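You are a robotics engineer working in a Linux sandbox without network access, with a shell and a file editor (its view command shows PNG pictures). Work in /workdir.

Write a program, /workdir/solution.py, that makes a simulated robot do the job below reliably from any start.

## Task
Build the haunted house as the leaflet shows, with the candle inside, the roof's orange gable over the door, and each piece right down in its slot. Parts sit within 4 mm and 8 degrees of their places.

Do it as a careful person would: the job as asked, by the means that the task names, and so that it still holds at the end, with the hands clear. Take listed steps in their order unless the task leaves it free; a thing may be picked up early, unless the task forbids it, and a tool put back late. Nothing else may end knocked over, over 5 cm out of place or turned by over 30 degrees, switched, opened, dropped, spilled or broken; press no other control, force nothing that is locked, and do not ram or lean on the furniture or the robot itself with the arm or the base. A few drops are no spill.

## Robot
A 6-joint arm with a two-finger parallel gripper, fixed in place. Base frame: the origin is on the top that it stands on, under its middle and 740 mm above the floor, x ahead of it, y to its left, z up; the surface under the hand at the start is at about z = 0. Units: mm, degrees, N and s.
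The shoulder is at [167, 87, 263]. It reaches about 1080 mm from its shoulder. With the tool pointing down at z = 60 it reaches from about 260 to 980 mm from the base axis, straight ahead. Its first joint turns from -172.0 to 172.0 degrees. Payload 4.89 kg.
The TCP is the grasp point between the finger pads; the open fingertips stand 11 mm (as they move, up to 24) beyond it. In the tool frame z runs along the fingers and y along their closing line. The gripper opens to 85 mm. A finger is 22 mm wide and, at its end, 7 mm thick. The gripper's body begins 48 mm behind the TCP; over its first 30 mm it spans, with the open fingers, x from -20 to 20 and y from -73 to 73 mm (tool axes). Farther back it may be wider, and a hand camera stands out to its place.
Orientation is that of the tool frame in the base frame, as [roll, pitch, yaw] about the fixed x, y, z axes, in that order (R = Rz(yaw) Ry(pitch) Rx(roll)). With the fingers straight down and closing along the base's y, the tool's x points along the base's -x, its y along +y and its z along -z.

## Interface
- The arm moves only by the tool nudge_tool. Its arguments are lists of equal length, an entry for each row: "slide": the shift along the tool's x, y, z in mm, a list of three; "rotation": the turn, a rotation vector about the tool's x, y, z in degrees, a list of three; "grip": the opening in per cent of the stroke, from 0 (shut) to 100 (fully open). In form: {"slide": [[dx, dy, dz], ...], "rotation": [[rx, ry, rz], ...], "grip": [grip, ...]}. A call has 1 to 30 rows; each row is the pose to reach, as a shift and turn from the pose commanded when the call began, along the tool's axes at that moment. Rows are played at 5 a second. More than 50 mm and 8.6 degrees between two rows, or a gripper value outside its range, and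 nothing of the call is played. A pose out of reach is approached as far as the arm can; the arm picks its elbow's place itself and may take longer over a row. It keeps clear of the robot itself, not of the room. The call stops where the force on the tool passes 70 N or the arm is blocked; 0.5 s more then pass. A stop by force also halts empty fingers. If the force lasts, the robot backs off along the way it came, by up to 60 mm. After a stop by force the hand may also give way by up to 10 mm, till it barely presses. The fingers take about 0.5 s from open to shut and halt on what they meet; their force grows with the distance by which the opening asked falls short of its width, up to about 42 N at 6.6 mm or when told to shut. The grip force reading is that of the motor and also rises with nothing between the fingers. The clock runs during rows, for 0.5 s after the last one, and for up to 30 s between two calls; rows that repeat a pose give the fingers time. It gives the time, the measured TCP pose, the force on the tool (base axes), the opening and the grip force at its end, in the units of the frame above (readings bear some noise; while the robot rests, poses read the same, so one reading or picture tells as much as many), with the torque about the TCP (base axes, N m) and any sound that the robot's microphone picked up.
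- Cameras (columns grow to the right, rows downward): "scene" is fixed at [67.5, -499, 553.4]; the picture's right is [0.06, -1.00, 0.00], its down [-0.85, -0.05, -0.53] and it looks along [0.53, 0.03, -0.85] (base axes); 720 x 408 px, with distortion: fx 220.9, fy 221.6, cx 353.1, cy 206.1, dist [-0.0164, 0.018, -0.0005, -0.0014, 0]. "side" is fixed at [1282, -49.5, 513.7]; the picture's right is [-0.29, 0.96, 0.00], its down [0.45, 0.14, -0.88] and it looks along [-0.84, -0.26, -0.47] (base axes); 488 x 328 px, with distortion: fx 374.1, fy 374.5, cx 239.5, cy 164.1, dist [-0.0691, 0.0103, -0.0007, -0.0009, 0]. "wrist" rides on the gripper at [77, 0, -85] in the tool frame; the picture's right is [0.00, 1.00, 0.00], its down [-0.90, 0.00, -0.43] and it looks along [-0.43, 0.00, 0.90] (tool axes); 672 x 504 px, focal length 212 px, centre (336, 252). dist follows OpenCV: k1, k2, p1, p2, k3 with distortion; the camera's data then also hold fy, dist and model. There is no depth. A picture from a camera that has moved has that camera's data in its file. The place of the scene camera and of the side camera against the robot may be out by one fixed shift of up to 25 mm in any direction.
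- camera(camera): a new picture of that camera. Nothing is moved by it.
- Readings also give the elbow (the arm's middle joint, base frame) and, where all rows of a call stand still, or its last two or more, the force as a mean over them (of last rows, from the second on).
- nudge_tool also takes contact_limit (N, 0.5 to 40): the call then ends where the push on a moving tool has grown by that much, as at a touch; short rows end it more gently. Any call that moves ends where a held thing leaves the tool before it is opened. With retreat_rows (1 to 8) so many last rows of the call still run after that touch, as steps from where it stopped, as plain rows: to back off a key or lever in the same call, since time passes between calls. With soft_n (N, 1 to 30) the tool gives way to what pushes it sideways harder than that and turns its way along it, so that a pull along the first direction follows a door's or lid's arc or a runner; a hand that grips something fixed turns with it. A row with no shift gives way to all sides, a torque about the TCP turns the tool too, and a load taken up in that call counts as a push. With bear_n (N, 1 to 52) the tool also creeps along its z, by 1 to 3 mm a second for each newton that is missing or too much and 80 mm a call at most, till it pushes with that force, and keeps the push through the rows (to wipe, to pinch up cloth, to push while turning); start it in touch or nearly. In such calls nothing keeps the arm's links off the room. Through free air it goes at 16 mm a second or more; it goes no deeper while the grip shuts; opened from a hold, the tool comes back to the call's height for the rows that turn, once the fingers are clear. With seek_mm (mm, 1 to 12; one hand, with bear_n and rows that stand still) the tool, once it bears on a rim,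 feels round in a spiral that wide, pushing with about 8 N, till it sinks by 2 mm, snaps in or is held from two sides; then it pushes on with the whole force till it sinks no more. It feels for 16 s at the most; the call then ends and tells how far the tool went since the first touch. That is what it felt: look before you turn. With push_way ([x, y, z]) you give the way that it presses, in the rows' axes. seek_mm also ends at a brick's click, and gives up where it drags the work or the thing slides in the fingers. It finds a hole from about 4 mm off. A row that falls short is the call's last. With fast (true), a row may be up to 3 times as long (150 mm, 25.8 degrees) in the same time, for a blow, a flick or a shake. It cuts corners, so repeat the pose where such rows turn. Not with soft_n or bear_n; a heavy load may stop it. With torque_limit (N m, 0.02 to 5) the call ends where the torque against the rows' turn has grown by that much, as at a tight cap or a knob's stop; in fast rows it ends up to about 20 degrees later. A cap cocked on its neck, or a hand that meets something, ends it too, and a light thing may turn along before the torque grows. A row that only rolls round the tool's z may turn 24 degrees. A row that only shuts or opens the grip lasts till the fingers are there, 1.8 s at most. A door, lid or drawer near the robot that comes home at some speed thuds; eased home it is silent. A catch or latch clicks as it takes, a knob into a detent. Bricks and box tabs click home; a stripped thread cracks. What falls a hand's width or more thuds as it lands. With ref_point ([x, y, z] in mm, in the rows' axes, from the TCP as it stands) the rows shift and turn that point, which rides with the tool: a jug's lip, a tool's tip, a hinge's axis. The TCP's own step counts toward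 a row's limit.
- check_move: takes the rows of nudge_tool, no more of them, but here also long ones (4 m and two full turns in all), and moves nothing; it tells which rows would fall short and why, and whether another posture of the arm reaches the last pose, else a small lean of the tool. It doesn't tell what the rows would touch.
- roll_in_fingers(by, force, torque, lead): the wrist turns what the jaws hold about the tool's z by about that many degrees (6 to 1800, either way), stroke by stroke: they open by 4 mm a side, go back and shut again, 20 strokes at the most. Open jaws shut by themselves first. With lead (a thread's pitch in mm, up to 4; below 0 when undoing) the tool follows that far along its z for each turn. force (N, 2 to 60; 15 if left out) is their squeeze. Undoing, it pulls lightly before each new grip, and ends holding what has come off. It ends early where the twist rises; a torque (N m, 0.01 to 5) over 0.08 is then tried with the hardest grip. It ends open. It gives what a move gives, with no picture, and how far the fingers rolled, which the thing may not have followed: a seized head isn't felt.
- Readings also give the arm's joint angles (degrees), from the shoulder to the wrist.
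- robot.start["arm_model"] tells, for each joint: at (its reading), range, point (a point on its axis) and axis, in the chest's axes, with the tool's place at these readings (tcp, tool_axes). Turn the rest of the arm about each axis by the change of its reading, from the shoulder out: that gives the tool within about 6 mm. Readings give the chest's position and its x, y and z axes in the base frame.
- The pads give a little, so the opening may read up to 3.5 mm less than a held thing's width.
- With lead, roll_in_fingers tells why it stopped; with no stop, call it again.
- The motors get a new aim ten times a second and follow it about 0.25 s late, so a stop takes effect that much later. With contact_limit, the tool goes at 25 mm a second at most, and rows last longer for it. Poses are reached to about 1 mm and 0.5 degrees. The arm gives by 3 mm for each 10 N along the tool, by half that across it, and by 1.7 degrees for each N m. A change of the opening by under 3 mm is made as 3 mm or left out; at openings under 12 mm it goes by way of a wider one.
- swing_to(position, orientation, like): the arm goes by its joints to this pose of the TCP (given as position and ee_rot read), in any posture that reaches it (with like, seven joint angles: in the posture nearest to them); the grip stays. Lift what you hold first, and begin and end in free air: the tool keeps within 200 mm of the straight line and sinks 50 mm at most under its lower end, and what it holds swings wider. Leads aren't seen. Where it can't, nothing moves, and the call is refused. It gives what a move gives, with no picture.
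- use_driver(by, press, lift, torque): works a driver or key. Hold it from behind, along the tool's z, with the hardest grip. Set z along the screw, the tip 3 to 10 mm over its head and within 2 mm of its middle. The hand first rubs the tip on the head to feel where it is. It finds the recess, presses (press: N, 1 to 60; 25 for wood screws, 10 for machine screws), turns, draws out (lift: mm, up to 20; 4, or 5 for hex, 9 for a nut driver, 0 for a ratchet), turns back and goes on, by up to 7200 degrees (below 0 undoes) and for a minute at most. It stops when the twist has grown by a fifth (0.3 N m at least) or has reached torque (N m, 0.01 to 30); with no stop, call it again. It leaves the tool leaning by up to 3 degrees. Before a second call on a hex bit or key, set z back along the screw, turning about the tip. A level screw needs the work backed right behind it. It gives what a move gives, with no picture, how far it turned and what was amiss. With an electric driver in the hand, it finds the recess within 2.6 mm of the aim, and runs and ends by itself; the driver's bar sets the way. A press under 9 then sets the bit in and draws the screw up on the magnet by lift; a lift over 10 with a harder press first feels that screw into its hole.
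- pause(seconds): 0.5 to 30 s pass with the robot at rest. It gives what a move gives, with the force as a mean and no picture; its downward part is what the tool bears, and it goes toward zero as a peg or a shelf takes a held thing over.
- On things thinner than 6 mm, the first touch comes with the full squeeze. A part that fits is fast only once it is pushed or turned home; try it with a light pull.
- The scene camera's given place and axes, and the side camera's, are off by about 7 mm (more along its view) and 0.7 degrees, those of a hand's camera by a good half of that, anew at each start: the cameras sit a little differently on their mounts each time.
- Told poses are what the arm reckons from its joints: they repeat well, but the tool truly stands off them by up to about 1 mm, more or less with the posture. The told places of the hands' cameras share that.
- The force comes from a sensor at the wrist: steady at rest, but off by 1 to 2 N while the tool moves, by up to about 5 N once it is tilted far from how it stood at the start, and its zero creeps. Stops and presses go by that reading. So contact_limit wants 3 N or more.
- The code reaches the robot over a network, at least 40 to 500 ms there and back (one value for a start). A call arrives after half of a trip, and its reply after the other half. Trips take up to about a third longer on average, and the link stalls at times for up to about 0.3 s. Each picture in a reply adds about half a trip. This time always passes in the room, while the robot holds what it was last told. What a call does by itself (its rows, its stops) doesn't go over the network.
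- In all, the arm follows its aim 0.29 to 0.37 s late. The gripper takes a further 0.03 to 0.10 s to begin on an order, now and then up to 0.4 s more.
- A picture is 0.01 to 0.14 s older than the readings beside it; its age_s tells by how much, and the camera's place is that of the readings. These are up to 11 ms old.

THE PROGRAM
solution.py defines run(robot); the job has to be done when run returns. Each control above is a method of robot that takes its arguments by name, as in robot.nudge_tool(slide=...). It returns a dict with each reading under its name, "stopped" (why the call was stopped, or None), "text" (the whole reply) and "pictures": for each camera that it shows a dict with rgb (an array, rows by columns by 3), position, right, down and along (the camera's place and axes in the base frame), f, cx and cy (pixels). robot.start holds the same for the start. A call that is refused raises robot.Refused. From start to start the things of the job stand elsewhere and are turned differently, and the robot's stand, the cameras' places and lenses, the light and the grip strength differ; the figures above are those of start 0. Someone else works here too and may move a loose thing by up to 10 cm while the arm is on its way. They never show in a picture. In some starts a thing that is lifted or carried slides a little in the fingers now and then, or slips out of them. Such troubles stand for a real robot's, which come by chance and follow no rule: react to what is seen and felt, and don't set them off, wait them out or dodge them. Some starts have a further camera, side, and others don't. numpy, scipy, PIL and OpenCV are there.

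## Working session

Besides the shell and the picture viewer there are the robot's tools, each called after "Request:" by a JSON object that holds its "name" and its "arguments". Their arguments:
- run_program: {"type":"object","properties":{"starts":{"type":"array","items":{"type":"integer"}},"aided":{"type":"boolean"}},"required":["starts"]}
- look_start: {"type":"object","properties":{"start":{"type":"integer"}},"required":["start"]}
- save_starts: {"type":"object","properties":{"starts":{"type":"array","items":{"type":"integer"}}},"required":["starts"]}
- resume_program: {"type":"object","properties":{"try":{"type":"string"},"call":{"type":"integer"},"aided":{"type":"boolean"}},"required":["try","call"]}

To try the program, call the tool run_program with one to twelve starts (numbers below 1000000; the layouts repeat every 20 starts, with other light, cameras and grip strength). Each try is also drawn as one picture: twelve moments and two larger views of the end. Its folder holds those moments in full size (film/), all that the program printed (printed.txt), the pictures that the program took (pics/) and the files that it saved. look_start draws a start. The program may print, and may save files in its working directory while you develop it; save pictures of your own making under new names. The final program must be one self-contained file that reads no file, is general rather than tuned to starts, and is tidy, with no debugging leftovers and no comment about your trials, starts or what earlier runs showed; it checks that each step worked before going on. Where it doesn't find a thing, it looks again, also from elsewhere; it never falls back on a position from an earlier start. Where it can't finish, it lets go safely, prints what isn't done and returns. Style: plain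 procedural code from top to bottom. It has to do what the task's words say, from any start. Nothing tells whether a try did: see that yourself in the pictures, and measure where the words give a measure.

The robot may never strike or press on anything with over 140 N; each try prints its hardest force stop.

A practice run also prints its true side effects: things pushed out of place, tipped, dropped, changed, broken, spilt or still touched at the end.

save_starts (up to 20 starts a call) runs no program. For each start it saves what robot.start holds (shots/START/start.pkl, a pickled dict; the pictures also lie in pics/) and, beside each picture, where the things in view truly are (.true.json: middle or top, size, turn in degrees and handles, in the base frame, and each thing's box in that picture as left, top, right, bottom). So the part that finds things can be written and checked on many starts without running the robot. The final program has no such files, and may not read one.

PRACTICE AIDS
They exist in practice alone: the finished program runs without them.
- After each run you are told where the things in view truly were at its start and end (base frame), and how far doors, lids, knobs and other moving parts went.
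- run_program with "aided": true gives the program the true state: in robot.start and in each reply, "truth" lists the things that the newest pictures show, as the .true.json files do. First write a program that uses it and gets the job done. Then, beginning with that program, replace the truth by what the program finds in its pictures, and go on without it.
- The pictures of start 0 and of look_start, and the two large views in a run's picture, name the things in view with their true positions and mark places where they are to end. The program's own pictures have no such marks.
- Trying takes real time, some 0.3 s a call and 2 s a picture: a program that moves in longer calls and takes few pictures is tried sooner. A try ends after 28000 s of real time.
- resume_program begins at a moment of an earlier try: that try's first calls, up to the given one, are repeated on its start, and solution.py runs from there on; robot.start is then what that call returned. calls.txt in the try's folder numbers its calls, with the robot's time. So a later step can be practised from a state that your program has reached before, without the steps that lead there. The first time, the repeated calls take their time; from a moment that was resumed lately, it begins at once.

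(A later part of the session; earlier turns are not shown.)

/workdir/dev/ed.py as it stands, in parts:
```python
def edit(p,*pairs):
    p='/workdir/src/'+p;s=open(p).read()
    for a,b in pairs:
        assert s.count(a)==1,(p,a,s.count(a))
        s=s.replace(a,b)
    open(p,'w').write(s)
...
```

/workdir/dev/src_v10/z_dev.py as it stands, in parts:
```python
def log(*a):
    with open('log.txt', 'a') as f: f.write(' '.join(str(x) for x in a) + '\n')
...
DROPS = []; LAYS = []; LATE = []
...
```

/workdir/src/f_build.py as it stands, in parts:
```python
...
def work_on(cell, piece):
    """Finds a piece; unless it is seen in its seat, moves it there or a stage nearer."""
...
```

Request:
{"name": "run_program", "arguments": {"starts": [340,342,343,345,349,352,356,357], "aided": false}}

```text
start 340: the program ran to its end; ended at 1041 s after 645 calls; force stops 0; side effects: none; picture: runs/039_start340/film.png
truly, at the start (base frame, mm): house plinth middle [490.0, -254.0, 15.0], turned 180.0 degrees; door wall middle [705.0, -389.0, 80.0], turned 180.0 degrees; window wall middle [850.0, -389.0, 80.0], turned -180.0 degrees; side wall middle [705.0, -304.0, 45.0], turned 180.0 degrees; side wall middle [850.0, -304.0, 45.0], turned 180.0 degrees; flameless candle middle [533.0, -99.0, 29.0], turned 120.0 degrees; house roof middle [255.0, -359.0, 52.0], turned 180.0 degrees; chimney middle [736.0, -146.0, 29.0], turned 3.0 degrees; wooden bat middle [285.0, -214.0, 33.0], turned 180.0 degrees; tree trunk middle [115.0, -384.0, 55.0], turned 180.0 degrees; tree crown middle [115.0, -294.0, 68.0], turned -180.0 degrees; picket fence middle [680.0, -224.0, 33.0], turned 180.0 degrees; picket fence middle [775.0, -224.0, 33.0], turned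 180.0 degrees; gravestone middle [865.0, -224.0, 33.0], turned 180.0 degrees; wooden ghost middle [190.0, -214.0, 40.0], turned 180.0 degrees; haunted house leaflet middle [490.0, -544.0, 133.0], turned -180.0 degrees
truly, at the end (base frame, mm): house plinth middle [491.0, -256.0, 15.0], turned 180.0 degrees; door wall middle [531.0, -243.0, 86.0], turned 180.0 degrees; window wall middle [531.0, -319.0, 86.0], turned 180.0 degrees; side wall middle [488.0, -281.0, 63.0], turned 90.0 degrees; side wall middle [574.0, -281.0, 63.0], turned 90.0 degrees; flameless candle middle [531.0, -280.0, 38.0], turned 144.0 degrees; house roof middle [531.0, -281.0, 130.0], turned 180.0 degrees; chimney middle [531.0, -317.0, 189.0], turned -1.0 degrees; wooden bat middle [531.0, -241.0, 191.0], turned 179.0 degrees; tree trunk middle [412.0, -291.0, 61.0], turned 180.0 degrees; tree crown middle [412.0, -291.0, 86.0], turned 90.0 degrees; picket fence middle [483.0, -188.0, 39.0], turned 0.0 degrees; picket fence middle [579.0, -188.0, 39.0], turned 180.0 degrees; gravestone middle [391.0, -189.0, 39.0], turned 180.0 degrees; wooden ghost middle [431.0, -222.0, 46.0], turned 180.0 degrees; house board middle [490.0, -274.0, 9.0], turned -180.0 degrees
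The house is built.

start 342: the program ran to its end; ended at 1530 s after 925 calls; force stops 0; side effects: none; picture: runs/039_start342/film.png
truly, at the start (base frame, mm): house plinth middle [491.0, 61.0, 15.0], turned -135.0 degrees; door wall middle [738.0, 117.0, 80.0], turned -135.0 degrees; window wall middle [841.0, 220.0, 80.0], turned -135.0 degrees; side wall middle [678.0, 177.0, 45.0], turned -135.0 degrees; side wall middle [781.0, 280.0, 45.0], turned -135.0 degrees; flameless candle middle [536.0, 298.0, 32.0], turned -101.0 degrees; house roof middle [399.0, -180.0, 52.0], turned -135.0 degrees; chimney middle [748.0, 467.0, 11.0], turned -36.0 degrees; wooden bat middle [317.0, -56.0, 33.0], turned -135.0 degrees; tree trunk middle [317.0, -296.0, 55.0], turned -135.0 degrees; tree crown middle [254.0, -233.0, 68.0], turned -135.0 degrees; picket fence middle [604.0, 216.0, 33.0], turned -135.0 degrees; picket fence middle [671.0, 284.0, 33.0], turned -135.0 degrees; gravestone middle [735.0, 347.0, 33.0], turned -135.0 degrees; wooden ghost middle [250.0, -123.0, 40.0], turned -135.0 degrees; house board middle [505.0, 47.0, 9.0], turned -135.0 degrees
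truly, at the end (base frame, mm): house plinth middle [492.0, 61.0, 15.0], turned -135.0 degrees; door wall middle [511.0, 98.0, 86.0], turned -135.0 degrees; window wall middle [565.0, 44.0, 86.0], turned -135.0 degrees; side wall middle [508.0, 41.0, 63.0], turned 135.0 degrees; side wall middle [569.0, 101.0, 63.0], turned 135.0 degrees; flameless candle middle [538.0, 72.0, 38.0], turned 151.0 degrees; house roof middle [538.0, 71.0, 130.0], turned -135.0 degrees; chimney middle [564.0, 46.0, 189.0], turned -135.0 degrees; wooden bat middle [510.0, 100.0, 191.0], turned -135.0 degrees; tree trunk middle [461.0, -20.0, 61.0], turned -135.0 degrees; tree crown middle [461.0, -20.0, 86.0], turned 135.0 degrees; picket fence middle [438.0, 103.0, 39.0], turned 45.0 degrees; picket fence middle [506.0, 171.0, 39.0], turned -135.0 degrees; gravestone middle [375.0, 37.0, 39.0], turned -135.0 degrees; wooden ghost middle [426.0, 42.0, 46.0], turned -135.0 degrees; house board middle [505.0, 46.0, 9.0], turned -135.0 degrees
Setback: the candle would not go down into its place.
Setback: the candle would not go down into its place.
The house is built.

start 343: the program ran to its end; ended at 2220 s after 1340 calls; force stops 0; side effects: none; picture: runs/039_start343/film.png
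truly, at the start (base frame, mm): house plinth middle [440.0, -304.0, 15.0], turned -180.0 degrees; door wall middle [655.0, -439.0, 80.0], turned 180.0 degrees; window wall middle [800.0, -439.0, 80.0], turned -180.0 degrees; side wall middle [655.0, -354.0, 45.0], turned 180.0 degrees; side wall middle [800.0, -354.0, 45.0], turned 180.0 degrees; flameless candle middle [490.0, -183.0, 32.0], turned -155.0 degrees; house roof middle [205.0, -409.0, 52.0], turned 180.0 degrees; chimney middle [737.0, -124.0, 23.0], turned -116.0 degrees; wooden bat middle [235.0, -264.0, 33.0], turned 180.0 degrees; tree trunk middle [65.0, -434.0, 55.0], turned 180.0 degrees; tree crown middle [65.0, -344.0, 68.0], turned -180.0 degrees; picket fence middle [630.0, -274.0, 33.0], turned 180.0 degrees; picket fence middle [725.0, -274.0, 33.0], turned 180.0 degrees; gravestone middle [815.0, -274.0, 33.0], turned 180.0 degrees; wooden ghost middle [140.0, -264.0, 40.0], turned 180.0 degrees; haunted house leaflet middle [440.0, -594.0, 133.0], turned -180.0 degrees
truly, at the end (base frame, mm): house plinth middle [441.0, -304.0, 15.0], turned -180.0 degrees; door wall middle [481.0, -291.0, 86.0], turned 180.0 degrees; window wall middle [481.0, -367.0, 86.0], turned -180.0 degrees; side wall middle [438.0, -330.0, 63.0], turned 90.0 degrees; side wall middle [524.0, -329.0, 63.0], turned 90.0 degrees; flameless candle middle [481.0, -329.0, 38.0], turned 179.0 degrees; house roof middle [481.0, -330.0, 130.0], turned 180.0 degrees; chimney middle [481.0, -366.0, 189.0], turned -180.0 degrees; wooden bat middle [481.0, -290.0, 191.0], turned 180.0 degrees; tree trunk middle [362.0, -339.0, 61.0], turned -180.0 degrees; tree crown middle [362.0, -339.0, 86.0], turned 90.0 degrees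; picket fence middle [433.0, -237.0, 39.0], turned 0.0 degrees; picket fence middle [529.0, -236.0, 39.0], turned 0.0 degrees; gravestone middle [341.0, -239.0, 39.0], turned -180.0 degrees; wooden ghost middle [381.0, -271.0, 46.0], turned -179.0 degrees; house board middle [441.0, -324.0, 9.0], turned -180.0 degrees
Setback: the left fence slipped out of the fingers.
Not done: bat.

start 345: the program ran to its end; ended at 1231 s after 714 calls; force stops 0; side effects: none; picture: runs/039_start345/film.png
truly, at the start (base frame, mm): house plinth middle [490.0, -304.0, 15.0], turned 180.0 degrees; door wall middle [705.0, -439.0, 80.0], turned 180.0 degrees; window wall middle [850.0, -439.0, 80.0], turned -180.0 degrees; side wall middle [705.0, -354.0, 45.0], turned 180.0 degrees; side wall middle [850.0, -354.0, 45.0], turned 180.0 degrees; flameless candle middle [614.0, -155.0, 30.0], turned 155.0 degrees; house roof middle [255.0, -409.0, 52.0], turned 180.0 degrees; chimney middle [931.0, -192.0, 23.0], turned -61.0 degrees; wooden bat middle [285.0, -264.0, 33.0], turned 180.0 degrees; tree trunk middle [115.0, -434.0, 55.0], turned 180.0 degrees; tree crown middle [115.0, -344.0, 68.0], turned -180.0 degrees; picket fence middle [680.0, -274.0, 33.0], turned 180.0 degrees; picket fence middle [775.0, -274.0, 33.0], turned 180.0 degrees; gravestone middle [865.0, -274.0, 33.0], turned 180.0 degrees; wooden ghost middle [190.0, -264.0, 40.0], turned 180.0 degrees; house board middle [490.0, -324.0, 9.0], turned 180.0 degrees
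truly, at the end (base frame, mm): house plinth middle [490.0, -304.0, 15.0], turned -180.0 degrees; door wall middle [530.0, -291.0, 86.0], turned -180.0 degrees; window wall middle [530.0, -368.0, 86.0], turned -180.0 degrees; side wall middle [487.0, -330.0, 63.0], turned 90.0 degrees; side wall middle [573.0, -329.0, 63.0], turned 90.0 degrees; flameless candle middle [531.0, -330.0, 38.0], turned -178.0 degrees; house roof middle [530.0, -330.0, 130.0], turned -180.0 degrees; chimney middle [531.0, -366.0, 189.0], turned 0.0 degrees; wooden bat middle [531.0, -289.0, 191.0], turned -180.0 degrees; tree trunk middle [411.0, -340.0, 61.0], turned -180.0 degrees; tree crown middle [411.0, -340.0, 86.0], turned 90.0 degrees; picket fence middle [482.0, -236.0, 39.0], turned 0.0 degrees; picket fence middle [578.0, -236.0, 39.0], turned -180.0 degrees; gravestone middle [390.0, -238.0, 39.0], turned -180.0 degrees; wooden ghost middle [430.0, -270.0, 46.0], turned -180.0 degrees; house board middle [490.0, -324.0, 9.0], turned 180.0 degrees
Setback: the candle would not go down into its place.
The house is built.

start 349: the program ran to its end; ended at 960 s after 588 calls; force stops 0; side effects: none; picture: runs/039_start349/film.png
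truly, at the start (base frame, mm): house plinth middle [440.0, -304.0, 15.0], turned 180.0 degrees; door wall middle [655.0, -439.0, 80.0], turned 180.0 degrees; window wall middle [800.0, -439.0, 80.0], turned -180.0 degrees; side wall middle [655.0, -354.0, 45.0], turned 180.0 degrees; side wall middle [800.0, -354.0, 45.0], turned 180.0 degrees; flameless candle middle [596.0, -151.0, 29.0], turned 29.0 degrees; house roof middle [205.0, -409.0, 52.0], turned 180.0 degrees; chimney middle [760.0, -181.0, 29.0], turned -19.0 degrees; wooden bat middle [235.0, -264.0, 33.0], turned 180.0 degrees; tree trunk middle [65.0, -434.0, 55.0], turned 180.0 degrees; tree crown middle [65.0, -344.0, 68.0], turned -180.0 degrees; picket fence middle [630.0, -274.0, 33.0], turned 180.0 degrees; picket fence middle [725.0, -274.0, 33.0], turned 180.0 degrees; gravestone middle [815.0, -274.0, 33.0], turned 180.0 degrees; wooden ghost middle [140.0, -264.0, 40.0], turned 180.0 degrees; haunted house leaflet middle [440.0, -594.0, 133.0], turned -180.0 degrees
truly, at the end (base frame, mm): house plinth middle [439.0, -306.0, 15.0], turned -180.0 degrees; door wall middle [479.0, -294.0, 86.0], turned -180.0 degrees; window wall middle [479.0, -369.0, 86.0], turned -180.0 degrees; side wall middle [436.0, -331.0, 63.0], turned 90.0 degrees; side wall middle [522.0, -332.0, 63.0], turned 90.0 degrees; flameless candle middle [479.0, -332.0, 38.0], turned 5.0 degrees; house roof middle [479.0, -332.0, 130.0], turned -180.0 degrees; chimney middle [480.0, -368.0, 189.0], turned 0.0 degrees; wooden bat middle [479.0, -292.0, 191.0], turned -180.0 degrees; tree trunk middle [360.0, -342.0, 61.0], turned -180.0 degrees; tree crown middle [360.0, -342.0, 86.0], turned 90.0 degrees; picket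 fence middle [431.0, -239.0, 39.0], turned 0.0 degrees; picket fence middle [527.0, -238.0, 39.0], turned -180.0 degrees; gravestone middle [339.0, -240.0, 39.0], turned -180.0 degrees; wooden ghost middle [379.0, -273.0, 46.0], turned 0.0 degrees; house board middle [440.0, -324.0, 9.0], turned 180.0 degrees
The house is built.

start 352: the program ran to its end; ended at 1733 s after 992 calls; force stops 0; side effects: none; picture: runs/039_start352/film.png
truly, at the start (base frame, mm): house plinth middle [455.0, 25.0, 15.0], turned -135.0 degrees; door wall middle [703.0, 82.0, 80.0], turned -135.0 degrees; window wall middle [805.0, 184.0, 80.0], turned -135.0 degrees; side wall middle [643.0, 142.0, 45.0], turned -135.0 degrees; side wall middle [745.0, 245.0, 45.0], turned -135.0 degrees; flameless candle middle [439.0, 222.0, 30.0], turned 178.0 degrees; house roof middle [343.0, -224.0, 52.0], turned -45.0 degrees; chimney middle [632.0, 312.0, 29.0], turned 107.0 degrees; wooden bat middle [282.0, -91.0, 33.0], turned -135.0 degrees; tree trunk middle [282.0, -332.0, 55.0], turned -135.0 degrees; tree crown middle [218.0, -268.0, 68.0], turned -135.0 degrees; picket fence middle [569.0, 181.0, 33.0], turned -135.0 degrees; picket fence middle [636.0, 248.0, 33.0], turned -135.0 degrees; gravestone middle [699.0, 312.0, 33.0], turned -135.0 degrees; wooden ghost middle [215.0, -158.0, 40.0], turned -135.0 degrees; house board middle [470.0, 11.0, 9.0], turned -135.0 degrees
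truly, at the end (base frame, mm): house plinth middle [456.0, 26.0, 15.0], turned -135.0 degrees; door wall middle [475.0, 63.0, 86.0], turned -135.0 degrees; window wall middle [529.0, 9.0, 86.0], turned -135.0 degrees; side wall middle [471.0, 6.0, 63.0], turned 135.0 degrees; side wall middle [532.0, 66.0, 63.0], turned 135.0 degrees; flameless candle middle [502.0, 36.0, 38.0], turned 150.0 degrees; house roof middle [502.0, 36.0, 130.0], turned -135.0 degrees; chimney middle [527.0, 10.0, 189.0], turned 45.0 degrees; wooden bat middle [473.0, 64.0, 191.0], turned -135.0 degrees; tree trunk middle [424.0, -55.0, 61.0], turned -135.0 degrees; tree crown middle [424.0, -55.0, 86.0], turned 135.0 degrees; picket fence middle [402.0, 68.0, 39.0], turned 45.0 degrees; picket fence middle [470.0, 136.0, 39.0], turned -135.0 degrees; gravestone middle [338.0, 2.0, 39.0], turned -135.0 degrees; wooden ghost middle [389.0, 7.0, 46.0], turned -135.0 degrees; house board middle [469.0, 11.0, 9.0], turned -135.0 degrees
Setback: the candle would not go down into its place.
Setback: the candle would not go down into its place.
Setback: the ghost slipped out of the fingers.
The house is built.

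start 356: the program ran to its end; ended at 1100 s after 583 calls; force stops 0; side effects: none; picture: runs/039_start356/film.png
truly, at the start (base frame, mm): house plinth middle [490.0, -254.0, 15.0], turned 180.0 degrees; door wall middle [705.0, -389.0, 80.0], turned 180.0 degrees; window wall middle [850.0, -389.0, 80.0], turned -180.0 degrees; side wall middle [705.0, -304.0, 45.0], turned 180.0 degrees; side wall middle [850.0, -304.0, 45.0], turned 180.0 degrees; flameless candle middle [570.0, -99.0, 29.0], turned 0.0 degrees; house roof middle [255.0, -359.0, 52.0], turned 180.0 degrees; chimney middle [912.0, -222.0, 29.0], turned 105.0 degrees; wooden bat middle [285.0, -214.0, 33.0], turned 180.0 degrees; tree trunk middle [115.0, -384.0, 55.0], turned 180.0 degrees; tree crown middle [115.0, -294.0, 68.0], turned -180.0 degrees; picket fence middle [680.0, -224.0, 33.0], turned 180.0 degrees; picket fence middle [775.0, -224.0, 33.0], turned 180.0 degrees; gravestone middle [865.0, -224.0, 33.0], turned 180.0 degrees; wooden ghost middle [190.0, -214.0, 40.0], turned 180.0 degrees; house board middle [490.0, -274.0, 9.0], turned 180.0 degrees
truly, at the end (base frame, mm): house plinth middle [490.0, -254.0, 15.0], turned 180.0 degrees; door wall middle [530.0, -241.0, 86.0], turned 180.0 degrees; window wall middle [530.0, -317.0, 86.0], turned 180.0 degrees; side wall middle [487.0, -279.0, 63.0], turned 90.0 degrees; side wall middle [573.0, -279.0, 63.0], turned 90.0 degrees; flameless candle middle [530.0, -279.0, 38.0], turned 20.0 degrees; house roof middle [530.0, -279.0, 130.0], turned 180.0 degrees; chimney middle [530.0, -315.0, 189.0], turned 0.0 degrees; wooden bat middle [530.0, -239.0, 191.0], turned 180.0 degrees; tree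 trunk middle [411.0, -289.0, 61.0], turned 180.0 degrees; tree crown middle [411.0, -288.0, 86.0], turned 90.0 degrees; picket fence middle [483.0, -186.0, 39.0], turned -1.0 degrees; picket fence middle [578.0, -187.0, 39.0], turned 180.0 degrees; gravestone middle [391.0, -188.0, 39.0], turned 180.0 degrees; wooden ghost middle [430.0, -220.0, 46.0], turned -180.0 degrees; house board middle [490.0, -274.0, 9.0], turned -180.0 degrees
The house is built.

start 357: the program ran to its end; ended at 1579 s after 788 calls; force stops 0; side effects: none; picture: runs/039_start357/film.png
truly, at the start (base frame, mm): house plinth middle [490.0, -254.0, 15.0], turned -180.0 degrees; door wall middle [705.0, -389.0, 80.0], turned 180.0 degrees; window wall middle [850.0, -389.0, 80.0], turned -180.0 degrees; side wall middle [705.0, -304.0, 45.0], turned 180.0 degrees; side wall middle [850.0, -304.0, 45.0], turned 180.0 degrees; flameless candle middle [720.0, -155.0, 32.0], turned 100.0 degrees; house roof middle [255.0, -359.0, 52.0], turned 180.0 degrees; chimney middle [835.0, -72.0, 23.0], turned 107.0 degrees; wooden bat middle [285.0, -214.0, 33.0], turned 180.0 degrees; tree trunk middle [115.0, -384.0, 55.0], turned 180.0 degrees; tree crown middle [115.0, -294.0, 68.0], turned -180.0 degrees; picket fence middle [680.0, -224.0, 33.0], turned 180.0 degrees; picket fence middle [775.0, -224.0, 33.0], turned 180.0 degrees; gravestone middle [865.0, -224.0, 33.0], turned 180.0 degrees; wooden ghost middle [190.0, -214.0, 40.0], turned 180.0 degrees; house board middle [490.0, -274.0, 9.0], turned 180.0 degrees
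truly, at the end (base frame, mm): house plinth middle [490.0, -254.0, 15.0], turned -180.0 degrees; door wall middle [530.0, -241.0, 86.0], turned -180.0 degrees; window wall middle [530.0, -317.0, 86.0], turned -180.0 degrees; side wall middle [487.0, -279.0, 63.0], turned 90.0 degrees; side wall middle [573.0, -278.0, 63.0], turned 90.0 degrees; flameless candle middle [529.0, -278.0, 38.0], turned 131.0 degrees; house roof middle [530.0, -279.0, 130.0], turned -180.0 degrees; chimney middle [530.0, -315.0, 189.0], turned 0.0 degrees; wooden bat middle [530.0, -239.0, 191.0], turned -180.0 degrees; tree trunk middle [411.0, -289.0, 61.0], turned -180.0 degrees; tree crown middle [411.0, -288.0, 86.0], turned 90.0 degrees; picket fence middle [482.0, -185.0, 39.0], turned 0.0 degrees; picket fence middle [578.0, -185.0, 39.0], turned 0.0 degrees; gravestone middle [390.0, -188.0, 39.0], turned 180.0 degrees; wooden ghost middle [430.0, -220.0, 46.0], turned -179.0 degrees; house board middle [490.0, -274.0, 9.0], turned 180.0 degrees
Setback: the candle is no longer where it was.
Setback: the chimney slipped out of the fingers.
Setback: the chimney slipped out of the fingers.
The house is built.
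```

```bash
cd /workdir; ls runs/039_start343 | head; ls runs/039_start343/pics | wc -l; ls runs/039_start343/pics | tail -5; head -c 1500 runs/039_start345/calls.txt; echo; cat src/z_dev.py | head -120; ls dev
```

```text
calls.txt
film
film.png
pics
printed.txt
solution.py
538
987_wrist.png
991_wrist.json
991_wrist.png
995_wrist.json
995_wrist.png
1 2.8 s nudge_tool
2 3.0 s check_move
3 3.2 s check_move
4 5.5 s nudge_tool
5 5.7 s camera
6 8.4 s check_move
7 8.6 s check_move
8 11.7 s nudge_tool
9 11.9 s camera
10 12.3 s check_move
11 12.5 s check_move
12 17.0 s nudge_tool
13 17.2 s camera
14 17.6 s check_move
15 17.8 s check_move
16 20.3 s nudge_tool
17 20.5 s camera
18 20.8 s check_move
19 21.0 s check_move
20 23.3 s nudge_tool
21 23.5 s camera
22 23.9 s check_move
23 24.1 s check_move
24 28.6 s nudge_tool
25 28.8 s camera
26 29.3 s check_move
27 29.6 s check_move
28 33.9 s nudge_tool
29 34.1 s camera
30 34.4 s check_move
31 34.6 s check_move
32 38.3 s nudge_tool
33 38.5 s camera
34 38.9 s check_move
35 39.1 s check_move
36 42.8 s nudge_tool
37 43.0 s camera
38 43.4 s check_move
39 43.6 s check_move
40 47.3 s nudge_tool
41 47.5 s camera
42 77.8 s check_move
43 78.1 s check_move
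44 82.0 s nudge_tool
45 82.2 s camera
46 82.5 s check_move
47 82.8 s check_move
48 86.5 s nudge_tool
49 86.7 s camera
50 93.4 s check_move
51 93.7 s check_move
52 95.0 s nudge_tool
53 99.5 s nudge_tool
54 99.7 s camera
55 103.8 s nudge_tool
56 105.0 s nudge_tool
57 105.2 s camera
58 107.3 s nudge_tool
59 107.6 s check_move
60 107.8 s check_move
61 108.1 s check_move
62 111.8 s nudge_tool
63 117.2 s nudge_tool
64 118.5 s nudge_tool
65 120.6 s nudge_tool
66 121.1 s check_move
67 121.3 s check_move
68 122.8 s nudge_tool
69 127.1 s nudge_tool
70 127.3 s camera
71 127.7 s check_move
72 127.9 s check_move
73 131.6 s nudge_tool
74 131.8 s camera
75 141


def log(*a):
    with open('log.txt', 'a') as f: f.write(' '.join(str(x) for x in a) + '\n')
def brief(r): return 'F=%s w=%.1f g=%.0f%s' % (r['wrist_force'], r['gripper_width'], r['grip_force'], ' STOP' if r['stopped'] else '')
def show(T): return '(%.1f %.1f %.1f | %.1f %.1f %.1f)' % (*T[:3, 3], *rotation_vector(T))
NAMES = {'plinth': 'house plinth', 'board': 'house board', 'candle': 'flameless candle', 'roof': 'house roof', 'bat': 'wooden bat', 'trunk': 'tree trunk', 'crown': 'tree crown', 'ghost': 'wooden ghost',
         'left wall': 'side wall', 'right wall': 'side wall', 'left fence': 'picket fence', 'right fence': 'picket fence'}
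def centre_of(item, pose): return moved(pose, np.array([0, 0, 26.0]) if item.name == 'candle' else item.middle)
def true_of(cell, item, pose):
    T = [t for t in cell.truth if t['name'] == NAMES.get(item.name, item.name)]
    return min(T, key=lambda t: norm(np.array(t['centre']) - centre_of(item, pose))) if T else None
def versus(cell, item):
    t = true_of(cell, item, item.pose)
    if t is None: return 'no truth'
    return 'err %s yaw %.1f tilt %.0f/%s' % ((centre_of(item, item.pose) - t['centre']).round(1), (heading(item.pose) - t['yaw'] + 180) % 360 - 180, slant(item.pose), t['tilt'])
def inhand(cell):
    p = cell.measured @ cell.hold; t = true_of(cell, cell.held, p)
    if t is None: return 'no truth'
    d = cell.measured[:3, :3].T @ (np.array(t['centre']) - centre_of(cell.held, p))
    return '%s d=%s tilt %.0f/%s w=%.1f' % ('SLID' if norm(d) > 2 or abs(t['tilt'] - slant(p)) > 2.5 else 'ok', d.round(1), slant(p), t['tilt'], cell.width)
SLIDES = []
def fake_slide(cell, piece):
    if piece.name not in SLIDES: return
    SLIDES.remove(piece.name); held, cell.held = cell.held, None; d = np.random.default_rng().uniform(5, 14)
    o = cell.opening; set_fingers(cell, cell.width + 13); go(cell, [shift(z=d) @ cell.tool], 5); set_fingers(cell, o); cell.held = held; log('  FAKE slide %.1f' % d)
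def logview(cell, reply):
    import json
    cell.count = getattr(cell, 'count', 0) + 1
    with open('views.jsonl', 'a') as f:
        f.write(json.dumps(dict(n=cell.count, width=cell.width, mount=cell.mount.tolist(), tint=(np.ones(3)*cell.tint).tolist(), tool=cell.measured.tolist(), held=cell.held.name if cell.held else None, hold=cell.hold.tolist() if cell.held else None,
                                poses={i.name: i.pose.tolist() for i in cell.things if i.pose is not None}, truth=cell.truth)) + '\n')
DROPS = []; LAYS = []; LATE = []
def inject(cell, piece, goal):
    if piece.name in LAYS:
        LAYS.remove(piece.name); lay_down(cell, piece)
        raise Setback(f'the {piece.name} was laid down (practice)')
    if piece.name not in DROPS: return
    DROPS.remove(piece.name); DROPS.append('-')
    stops = route(cell, goal, cell.width)
    if stops is None: return
    poses = path(cell, stops[:2]); k = len(poses) if piece.name in LATE else min(len(poses), np.random.default_rng().integers(3, 8))
    play(cell, poses[:k])
    cell.held = None; lose(cell, piece, cell.measured @ cell.hold)
    log('DROPPED', piece.name, 'from K', moved(inv(cell.plinth.pose) @ cell.measured @ cell.hold, piece.middle).round())
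    set_fingers(cell, cell.width + 13)
    raise Setback(f'the {piece.name} slipped out of the fingers (practice)')
def final(cell):
    for p in cell.pieces: log('FINAL', p.name, versus(cell, p) if p.pose is not None else None)
aided.py
base.py
blocked.py
blocked2.py
cal1.py
col.pkl
col.py
col2.py
drops1.pkl
drops2.pkl
ed.py
f2.py
faces.py
gaps.py
grip_ov.py
holds.pkl
lg.sh
load.py
mem.py
mkdrops.py
mont.py
nominal.py
ov.py
picks.py
rests.py
settle_test.py
show.py
sim.py
src_v1
src_v10
src_v2
src_v3
src_v4
src_v5
src_v6
src_v7
src_v8
src_v9
state.txt
stats.py
sum.sh
t1.py
t10.py
t11.py
t12.py
t13.py
t14.py
t15.py
t16.py
t17.py
t18.py
t19.py
t2.py
t20.py
t21.py
t22.py
t23.py
t24.py
t25.py
t26.py
t27.py
t28.py
t29.py
t3.py
t4.py
t5.py
t6.py
t7.py
t8.py
t9.py
vis.py
x005.npy
xlib.py
```

View /workdir/runs/039_start343/film.png

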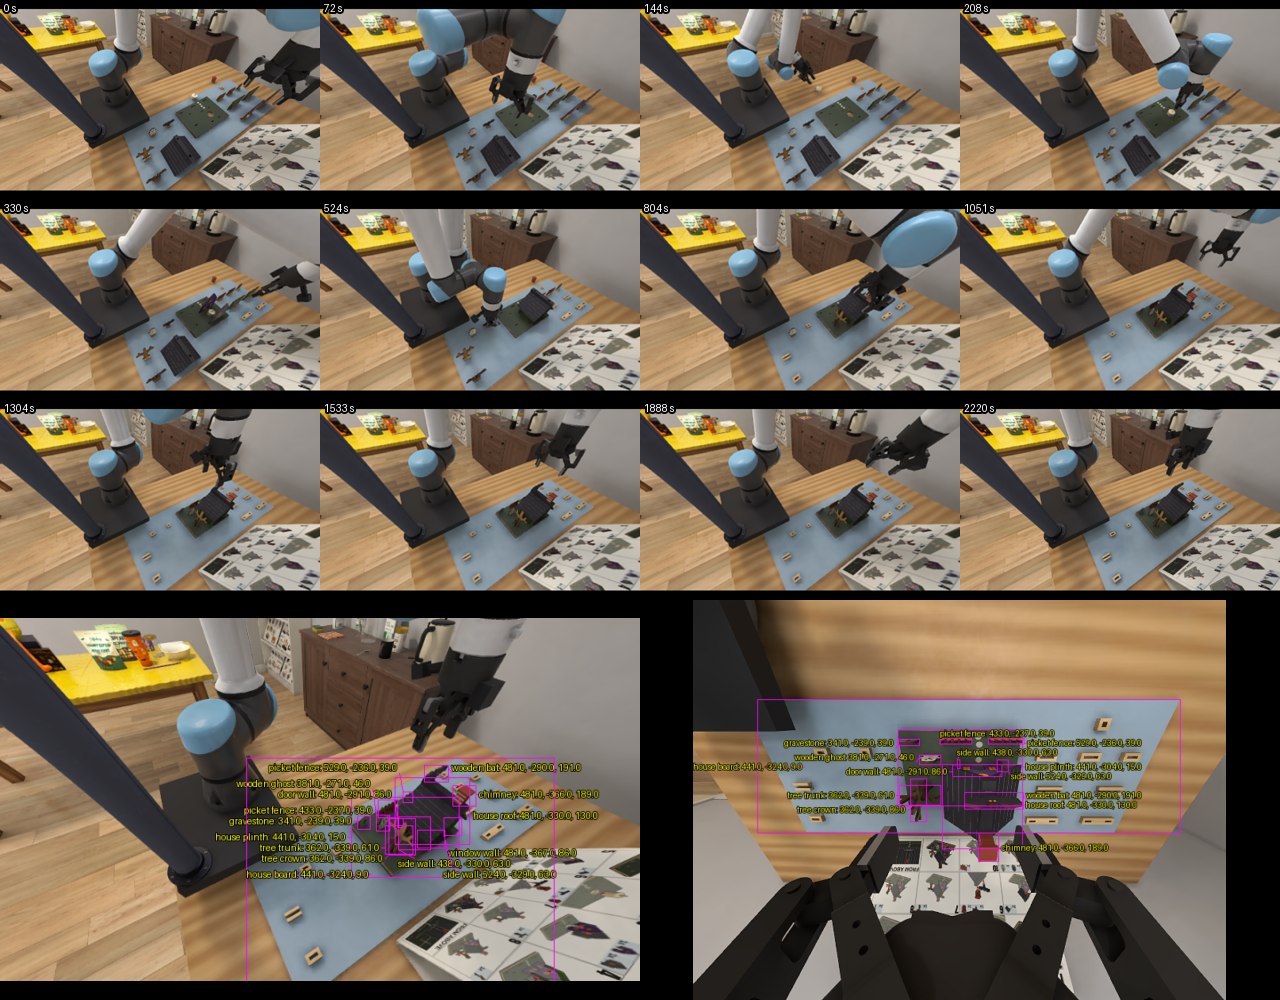

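```bash
cd /workdir && cp -r src dev/src_v11 && cat build.py && grep -n "#dev" src/f_build.py | cut -c1-220; grep -n "def build" -A24 src/f_build.py
```

```text
import sys,glob,re
dev='dev' in sys.argv
s=''.join(open(f).read() for f in sorted(glob.glob('/workdir/src/[a-y]_*.py')))
if dev: s+=open('/workdir/src/z_dev.py').read()+'ALL=[p.name for p in make_pieces(None)]\n'+''.join(a+'\n' for a in sys.argv[2:])
else: s=''.join(l for l in s.splitlines(True) if '#dev' not in l)
open('/workdir/solution.py','w').write(s);compile(s,'solution','exec');print(len(s.splitlines()),'lines')
144:            log("  plan", piece.name, "tested", len(tested), sum(t[0] is remoteness for t in tested), [(int(a), int(g), int(b), "seat" if b < len(piece.alike) else "holder" if places[b].on else "table", "w%d" % piece
182:        log("  slide", show(slid @ inv(seen)), len(points), "%.2f %.2f" % (fit, agreement(cell.held, cell.hold @ inv(hold) @ seen, [view], [])))  #dev
192:        log("  met", brief(cell.reply), "off", show(inv(tool) @ cell.measured))  #dev
195:    log("  shut", brief(cell.reply), "off", show(inv(tool) @ cell.measured))  #dev
206:    log("  gripped", inhand(cell), "fit %.2f" % fit)  #dev
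207:    fake_slide(cell, piece)  #dev
208:    if way is not UP: log('  way out', way.round())  #dev
211:    log("  load %s %.1f" % (piece.name, unloaded - cell.push))  #dev
224:        log("  hover", piece.name, round(fit, 2), show(inv(piece.pose) @ pose))  #dev
239:    log("  gap %.1f" % (cell.measured[2, 3] - tool[2, 3]), show(inv(tool) @ cell.measured), brief(cell.reply))  #dev
251:            take_view(cell); log("  felt", inhand(cell))  #dev
284:    inject(cell, piece, shift(z=rise) @ place.pose @ inv(cell.hold))  #dev
290:        log("  over seat", inhand(cell))  #dev
292:        log("  measured", inhand(cell))  #dev
385:                log(piece.name.upper())  #dev
390:            log("SETBACK", setback)  #dev
392:            setbacks -= "practice" in str(setback)  #dev
428:    take_view(cell); final(cell)  #dev
373:def build(cell):
374-    """Works through the leaflet, taking stock after every setback or thud, and at the end."""
375-    inspected, setbacks = False, 0
376-    while setbacks < 35:
377-        piece = next_piece(cell)
378-        try:
379-            if cell.troubled or (piece is None and not inspected):
380-                take_stock(cell)
381-                inspected = True
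382-            elif piece is None or piece.tries >= 30:
383-                return
384-            else:
385-                log(piece.name.upper())  #dev
386-                inspected, piece.tries = False, piece.tries + 1
387-                work_on(cell, piece)
388-        except Setback as setback:
389-            print(f"Setback: {setback}.")
390-            log("SETBACK", setback)  #dev
391-            cell.troubled, setbacks = True, setbacks + 1
392-            setbacks -= "practice" in str(setback)  #dev
393-            if isinstance(setback, Stuck):
394-                piece.tries += 4
395-
396-
397-def withdraw(cell):
```

```bash
cd /workdir && for s in 342 345 352; do echo == $s; awk '{printf "%s:%s:%s ", $1,$2,substr($4,1,3)}' runs/039_start$s/calls.txt | cut -c1-3800 | tr ' ' '\n' | grep -v che | sed -n 24,150p | tr '\n' ' '; echo; done; cat dev/mont.py
```

```text
== 342
48:86.8:nud 49:86.9:cam 52:103.8:nud 53:110.2:nud 54:110.4:cam 55:114.5:nud 56:115.7:nud 57:115.9:cam 58:117.8:nud 61:123.9:nud 62:129.3:nud 63:130.5:nud 64:132.5:nud 68:134.8:nud 69:138.3:nud 70:138.6:cam 74:143.2:nud 75:143.4:cam 81:155.2:nud 82:161.0:nud 83:161.2:cam 84:165.4:nud 85:166.6:nud 86:166.9:cam 87:168.8:nud 89:172.9:nud 90:173.1:cam 91:176.9:nud 92:178.5:nud 95:181.4:nud 96:185.2:nud 97:187.1:nud 99:189.8:nud 100:190.0:cam 101:195.8:nud 102:197.4:nud 105:200.4:nud 106:204.1:nud 107:206.1:nud 109:208.7:nud 110:208.9:cam 111:214.7:nud 112:216.3:nud 115:218.4:nud 116:218.5:cam 117:222.3:nud 118:223.8:nud 121:226.8:nud 122:230.6:nud 123:232.6:nud 125:235.3:nud 126:235.5:cam 127:240.9:nud 128:242.5:nud 131:245.5:nud 132:249.2:nud 133:251.2:nud 135:253.9:nud 136:254.0:cam 137:259.5:nud 138:261.1:nud 141:264.4:nud 142:267.9:nud 143:269.0:nud 144:271.0:nud 147:272.6:nud 148:275.9:nud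 149:276.1:cam 152:280.2:nud 153:280.6:cam 156:286.8:nud 157:286.9:cam 160:290.7:nud 161:290.9:cam 164:294.7:nud 165:294.9:cam 168:306.1:nud 169:306.5:cam 172:310.6:nud 173:310.9:cam 179:320.2:nud 180:323.2:nud 181:323.4:cam 182:327.3:nud 183:328.5:nud 184:328.8:cam 185:330.7:nud 187:335.0:nud 188:335.4:cam 189:339.1:nud 190:340.7:nud 193:343.7:nud 194:347.5:nud 195:349.4:nud 197:352.1:nud 198:352.3:cam 199:357.9:nud 200:359.5:nud 203:362.5:nud 204:366.3:nud 205:368.4:nud 207:371.0:nud 208:371.2:cam 209:376.7:nud 210:378.3:nud 213:380.4:nud 214:380.5:cam 215:384.2:nud 216:385.8:nud 219:388.7:nud 220:392.5:nud 221:394.5:nud 223:397.2:nud 224:397.4:cam 225:403.1:nud 226:404.8:nud 229:407.7:nud 230:411.7:nud 231:413.7:nud 233:416.3:nud 234:416.5:cam 235:422.1:nud 236:423.7:nud 239:426.4:nud 240:429.7:nud 241:430.9:nud 242:432.9:nud 
== 345
48:86.5:nud 49:86.7:cam 52:95.0:nud 53:99.5:nud 54:99.7:cam 55:103.8:nud 56:105.0:nud 57:105.2:cam 58:107.3:nud 62:111.8:nud 63:117.2:nud 64:118.5:nud 65:120.6:nud 68:122.8:nud 69:127.1:nud 70:127.3:cam 73:131.6:nud 74:131.8:cam 80:143.4:nud 81:149.3:nud 82:149.6:cam 83:153.7:nud 84:154.9:nud 85:155.2:cam 86:157.2:nud 88:161.8:nud 89:162.0:cam 90:166.0:nud 91:167.7:nud 94:170.9:nud 95:174.8:nud 96:176.9:nud 98:179.7:nud 99:179.9:cam 100:185.7:nud 101:187.4:nud 104:190.6:nud 105:194.6:nud 106:196.7:nud 108:199.4:nud 109:199.6:cam 110:205.5:nud 111:207.2:nud 114:209.4:nud 115:209.6:cam 116:213.6:nud 117:215.3:nud 120:218.4:nud 121:222.4:nud 122:224.5:nud 124:227.3:nud 125:227.5:cam 126:233.4:nud 127:235.1:nud 130:238.3:nud 131:242.2:nud 132:244.3:nud 134:247.0:nud 135:247.2:cam 136:253.0:nud 137:254.7:nud 141:257.7:nud 142:261.3:nud 143:262.6:nud 144:264.6:nud 147:267.3:nud 148:271.0:nud 149:271.2:cam 152:275.5:nud 153:275.7:cam 156:282.0:nud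 157:282.2:cam 160:286.1:nud 161:286.3:cam 164:293.2:nud 165:293.4:cam 168:305.6:nud 169:305.8:cam 172:310.1:nud 173:310.3:cam 179:319.7:nud 180:325.8:nud 181:326.0:cam 182:330.1:nud 183:331.4:nud 184:331.6:cam 185:333.6:nud 187:338.2:nud 188:338.4:cam 189:344.3:nud 190:345.6:nud 191:347.9:nud 194:350.0:nud 195:353.5:nud 196:353.7:cam 199:357.4:nud 200:357.6:cam 204:366.4:nud 205:370.3:nud 206:370.5:cam 207:374.6:nud 208:375.9:nud 209:376.1:cam 210:378.1:nud 212:381.1:nud 213:381.3:cam 214:383.4:nud 215:389.2:nud 216:390.5:nud 217:392.6:nud 220:394.7:nud 221:397.0:nud 222:397.2:cam 225:401.1:nud 226:401.4:cam 229:405.3:nud 230:405.5:cam 233:409.8:nud 234:410.0:cam 238:412.8:nud 239:416.1:nud 240:420.2:nud 241:421.5:nud 242:421.7:cam 243:423.7:nud 245:427.4:nud 246:427.6:cam 
== 352
48:89.7:nud 49:90.0:cam 52:100.0:nud 53:104.3:nud 54:104.7:cam 55:109.0:nud 56:110.3:nud 57:110.6:cam 58:112.7:nud 61:117.6:nud 62:122.9:nud 63:124.3:nud 64:126.4:nud 67:128.8:nud 68:132.3:nud 69:132.5:cam 72:136.4:nud 73:136.6:cam 79:148.2:nud 80:152.1:nud 81:152.4:cam 82:156.7:nud 83:158.1:nud 84:158.4:cam 85:160.5:nud 87:165.2:nud 88:165.5:cam 89:169.5:nud 90:171.2:nud 93:174.6:nud 94:178.7:nud 95:180.8:nud 97:183.8:nud 98:184.0:cam 99:189.7:nud 100:191.4:nud 103:194.7:nud 104:198.8:nud 105:200.9:nud 107:203.8:nud 108:204.1:cam 109:209.9:nud 110:211.6:nud 113:214.0:nud 114:214.3:cam 115:218.3:nud 116:220.0:nud 119:223.2:nud 120:227.3:nud 121:229.4:nud 123:232.4:nud 124:232.6:cam 125:238.4:nud 126:240.2:nud 129:243.4:nud 130:247.6:nud 131:249.7:nud 133:252.5:nud 134:252.8:cam 135:258.6:nud 136:260.4:nud 139:263.4:nud 140:266.9:nud 141:268.3:nud 142:270.4:nud 145:272.4:nud 146:275.6:nud 147:275.8:cam 150:280.3:nud 151:280.5:cam 154:287.0:nud 155:287.3:cam 158:291.8:nud 159:292.0:cam 162:295.9:nud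 163:296.2:cam 166:307.4:nud 167:307.7:cam 170:312.1:nud 171:312.4:cam 177:322.4:nud 178:325.7:nud 179:326.0:cam 180:330.1:nud 181:331.5:nud 182:331.8:cam 183:333.9:nud 187:339.1:nud 188:339.4:cam 189:343.4:nud 190:345.2:nud 193:348.4:nud 194:352.5:nud 195:354.6:nud 197:357.5:nud 198:357.7:cam 199:363.5:nud 200:365.3:nud 203:368.5:nud 204:372.6:nud 205:374.7:nud 207:377.6:nud 208:377.9:cam 209:383.8:nud 210:385.5:nud 215:390.4:nud 216:390.7:cam 217:394.8:nud 218:396.5:nud 221:399.8:nud 222:404.0:nud 223:406.2:nud 225:409.1:nud 226:409.3:cam 227:415.1:nud 228:416.8:nud 231:420.0:nud 232:424.1:nud 233:426.2:nud 235:429.0:nud 236:429.3:cam 237:435.2:nud 238:436.9:nud 241:440.6:nud 242:444.3:nud 243:445.7:nud 244:447.8:nud 
import sys,glob,cv2,numpy as np
# usage: mont.py run idx,idx.. cols scale [y0 y1 x0 x1]
run=glob.glob(f'/workdir/runs/{sys.argv[1]}_*')[0]
fs=sorted(glob.glob(run+'/pics/*wrist.png'))
idx=[int(i) for i in sys.argv[2].split(',')];cols=int(sys.argv[3]);sc=float(sys.argv[4])
c=[int(a) for a in sys.argv[5:9]] or [0,504,0,672]
ims=[]
for i in idx:
    im=cv2.imread(fs[i])[::-1,::-1][c[0]:c[1],c[2]:c[3]]
    im=cv2.resize(np.clip(255*(im/230.)**0.7,0,255).astype('uint8'),None,fx=sc,fy=sc,interpolation=cv2.INTER_CUBIC if sc>1 else cv2.INTER_AREA)
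    cv2.putText(im,f'{i}:'+fs[i][-13:-10],(4,16),0,.55,(0,255,255),1);ims.append(im)
while len(ims)%cols: ims.append(ims[0]*0)
cv2.imwrite('/workdir/pics/a.png',np.vstack([np.hstack(ims[i:i+cols]) for i in range(0,len(ims),cols)]))
```

```bash
cd /workdir && cat > dev/mont2.py <<'EOF'
import sys,glob,cv2,numpy as np
# usage: mont2.py rundir call,call.. cols scale [y0 y1 x0 x1]
fs={int(f.split('/')[-1].split('_')[0]):f for f in glob.glob(f'/workdir/runs/{sys.argv[1]}/pics/*wrist.png')}
idx=[int(i) for i in sys.argv[2].split(',')];cols=int(sys.argv[3]);sc=float(sys.argv[4])
c=[int(a) for a in sys.argv[5:9]] or [0,504,0,672]
ims=[]
for i in idx:
    k=min(fs,key=lambda k:abs(k-i))
    im=cv2.imread(fs[k])[::-1,::-1][c[0]:c[1],c[2]:c[3]]
    im=cv2.resize(np.clip(255*(im/230.)**0.7,0,255).astype('uint8'),None,fx=sc,fy=sc,interpolation=cv2.INTER_CUBIC if sc>1 else cv2.INTER_AREA)
    cv2.putText(im,str(k),(4,16),0,.55,(0,255,255),1);ims.append(im)
while len(ims)%cols: ims.append(ims[0]*0)
cv2.imwrite('/workdir/pics/a.png',np.vstack([np.hstack(ims[i:i+cols]) for i in range(0,len(ims),cols)]))
EOF
ls runs/039_start345/pics | sort -n | head -60 | grep png | tr '\n' ' '; python dev/mont2.py 039_start345 45,54,57,70,74,82,85,89,99,115,125,149 4 1.1 60 340 190 480
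```

```text
000_scene.png 000_side.png 000_wrist.png 006_wrist.png 011_wrist.png 016_wrist.png 020_wrist.png 025_wrist.png 030_wrist.png 035_wrist.png 039_wrist.png 044_wrist.png 049_wrist.png 054_wrist.png 059_wrist.png 066_wrist.png 070_wrist.png 086_wrist.png 090_wrist.png 100_wrist.png 103_wrist.png 108_wrist.png 120_wrist.png 132_wrist.png 139_wrist.png 150_wrist.png 162_wrist.png 177_wrist.png 182_wrist.png 186_wrist.png 
```

View /workdir/pics/a.png

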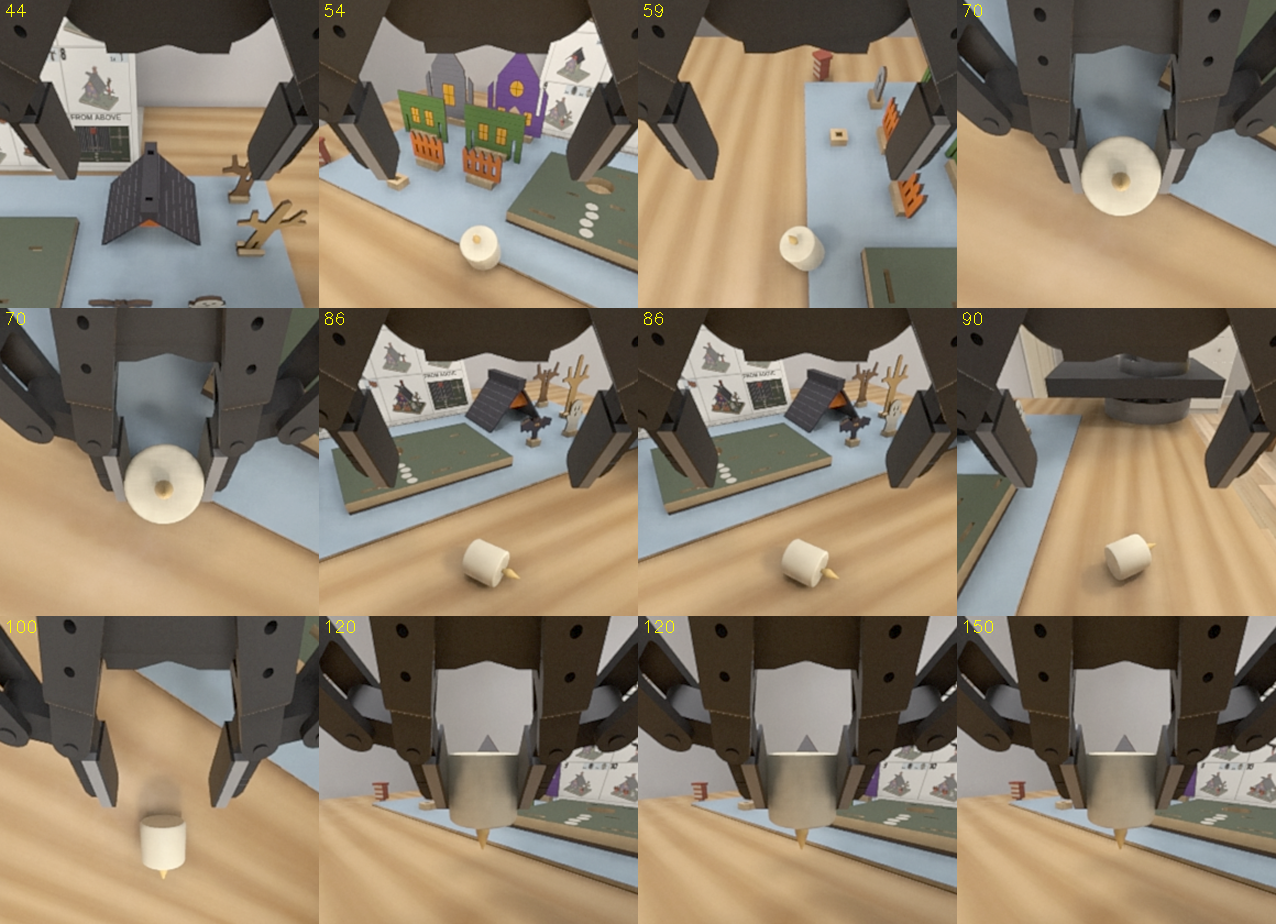

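```bash
cd /workdir && cat > /tmp/e.py <<'EOF'
exec(open('dev/ed.py').read())
edit('f_build.py',
("""                log(piece.name.upper())  #dev
                inspected, piece.tries = False, piece.tries + 1
                work_on(cell, piece)
""","""                log(piece.name.upper())  #dev
                if piece.name in STOP: return  #dev
                piece.tries += 1
                work_on(cell, piece)
                inspected &= piece.done
"""))
edit('z_dev.py',("DROPS = []; LAYS","STOP = []; DROPS = []; LAYS"))
EOF
python /tmp/e.py && python build.py dev "STOP=['door wall']"; sed -n 140,147p src/f_build.py | cut -c1-600; grep -n "#dev" src/e_*.py src/d_*.py | cut -c1-250
```

```text
1784 lines
        # The slow tests are only made for the best plan so far, which may then give way to another.
        untested = [(test, place, way) for test in (tightness, remoteness) for start, way, end in moves
                    for place in (start, end) if place is not None and (test, place, way) not in tested]
        if not untested:
            log("  plan", piece.name, "tested", len(tested), sum(t[0] is remoteness for t in tested), [(int(a), int(g), int(b), "seat" if b < len(piece.alike) else "holder" if places[b].on else "table", "w%d" % piece.grips[g].width, "lean %.0f %.0f" % tuple(180 - slant(places[i].pose @ piece.grips[g].pose) for i in (a, b)), "room %.1f %.1f" % tuple(grip_room(cell, piece, places[i].pose, piece.grips[g]) for i in (a, b))) if b is not None else ("LAY", int(g), "w%d" % piece.grips[g].width) for a, g, b in moves])  #dev
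            return grip, None if target is None else places[target]
        test, place, way = untested[0]
        tested.add(untested[0])
src/e_find.py:7:    cell.truth = picture.get("truth", [])  #dev
src/e_find.py:8:    logview(cell, picture)  #dev
src/e_find.py:76:        log("plinth search", [round(float(f), 2) for f, _ in found[:3]])  #dev
src/e_find.py:88:        log("calib", len(views), cell.mount[:3, 3].round(1), rotation_vector(cell.mount).round(2), round(fit, 2), versus(cell, plinth))  #dev
src/e_find.py:91:            log("tint", cell.tint, "off centre %.2f" % cell.off_centre)  #dev
src/e_find.py:108:    log("board", round(fit, 2), show(inv(cell.plinth.pose) @ board.pose))  #dev
src/e_find.py:130:    log("   update", item.name, round(fit, 2), show(inv(item.pose) @ pose), versus(cell, placed(item, pose)))  #dev
src/e_find.py:146:    log("   gable", side, red, green, blue)  #dev
src/e_find.py:196:    log("  confirm", piece.name, "fit %.2f paint %.2f" % (fit, paint), slot[0].name if slot else "loose", show(inv(piece.pose) @ pose), versus(cell, placed(piece, pose)))  #dev
src/e_find.py:204:        log("  settled", versus(cell, placed(piece, pose)))  #dev
src/e_find.py:236:    log("  search", piece.name, cell.count, place.round(), [round(float(f), 2) for f, _ in found[:4]])  #dev
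src/e_find.py:270:            log("survey", piece.name, [round(float(f), 2) for f, _ in found[:4]], versus(cell, placed(piece, found[0][1])) if found else "")  #dev
src/e_find.py:290:            log("  inspect", piece.name, "%.2f" % fit, "share %.2f" % (edges_in_view(piece, views, others) / len(piece.edges)), piece.done, versus(cell, piece))  #dev
src/d_motion.py:110:        text = cell.robot.check_move(**as_rows(cell, poses))  #dev
src/d_motion.py:111:        if "would fall short" in text: log("     short:", stops[-1][:3, 3].round(), str(text["would fall short"])[:200].replace("\n", " "))  #dev
src/d_motion.py:112:        return "would fall short" not in text  #dev
src/d_motion.py:143:        cell.reply = reply  #dev
src/d_motion.py:148:        if reply["stopped"] and (touch is None or "70" in reply["stopped"]): log("   stopped", brief(reply), reply["stopped"])  #dev
src/d_motion.py:149:        if "heard" in reply["text"]: log("   SOUND", [l for l in reply["text"].split("\n") if "heard" in l])  #dev
src/d_motion.py:150:        if norm(miss[:3, 3]) > 5 and not reply["stopped"]: log("   MISS", show(miss), reply["text"][:300].replace("\n", " "))  #dev
```

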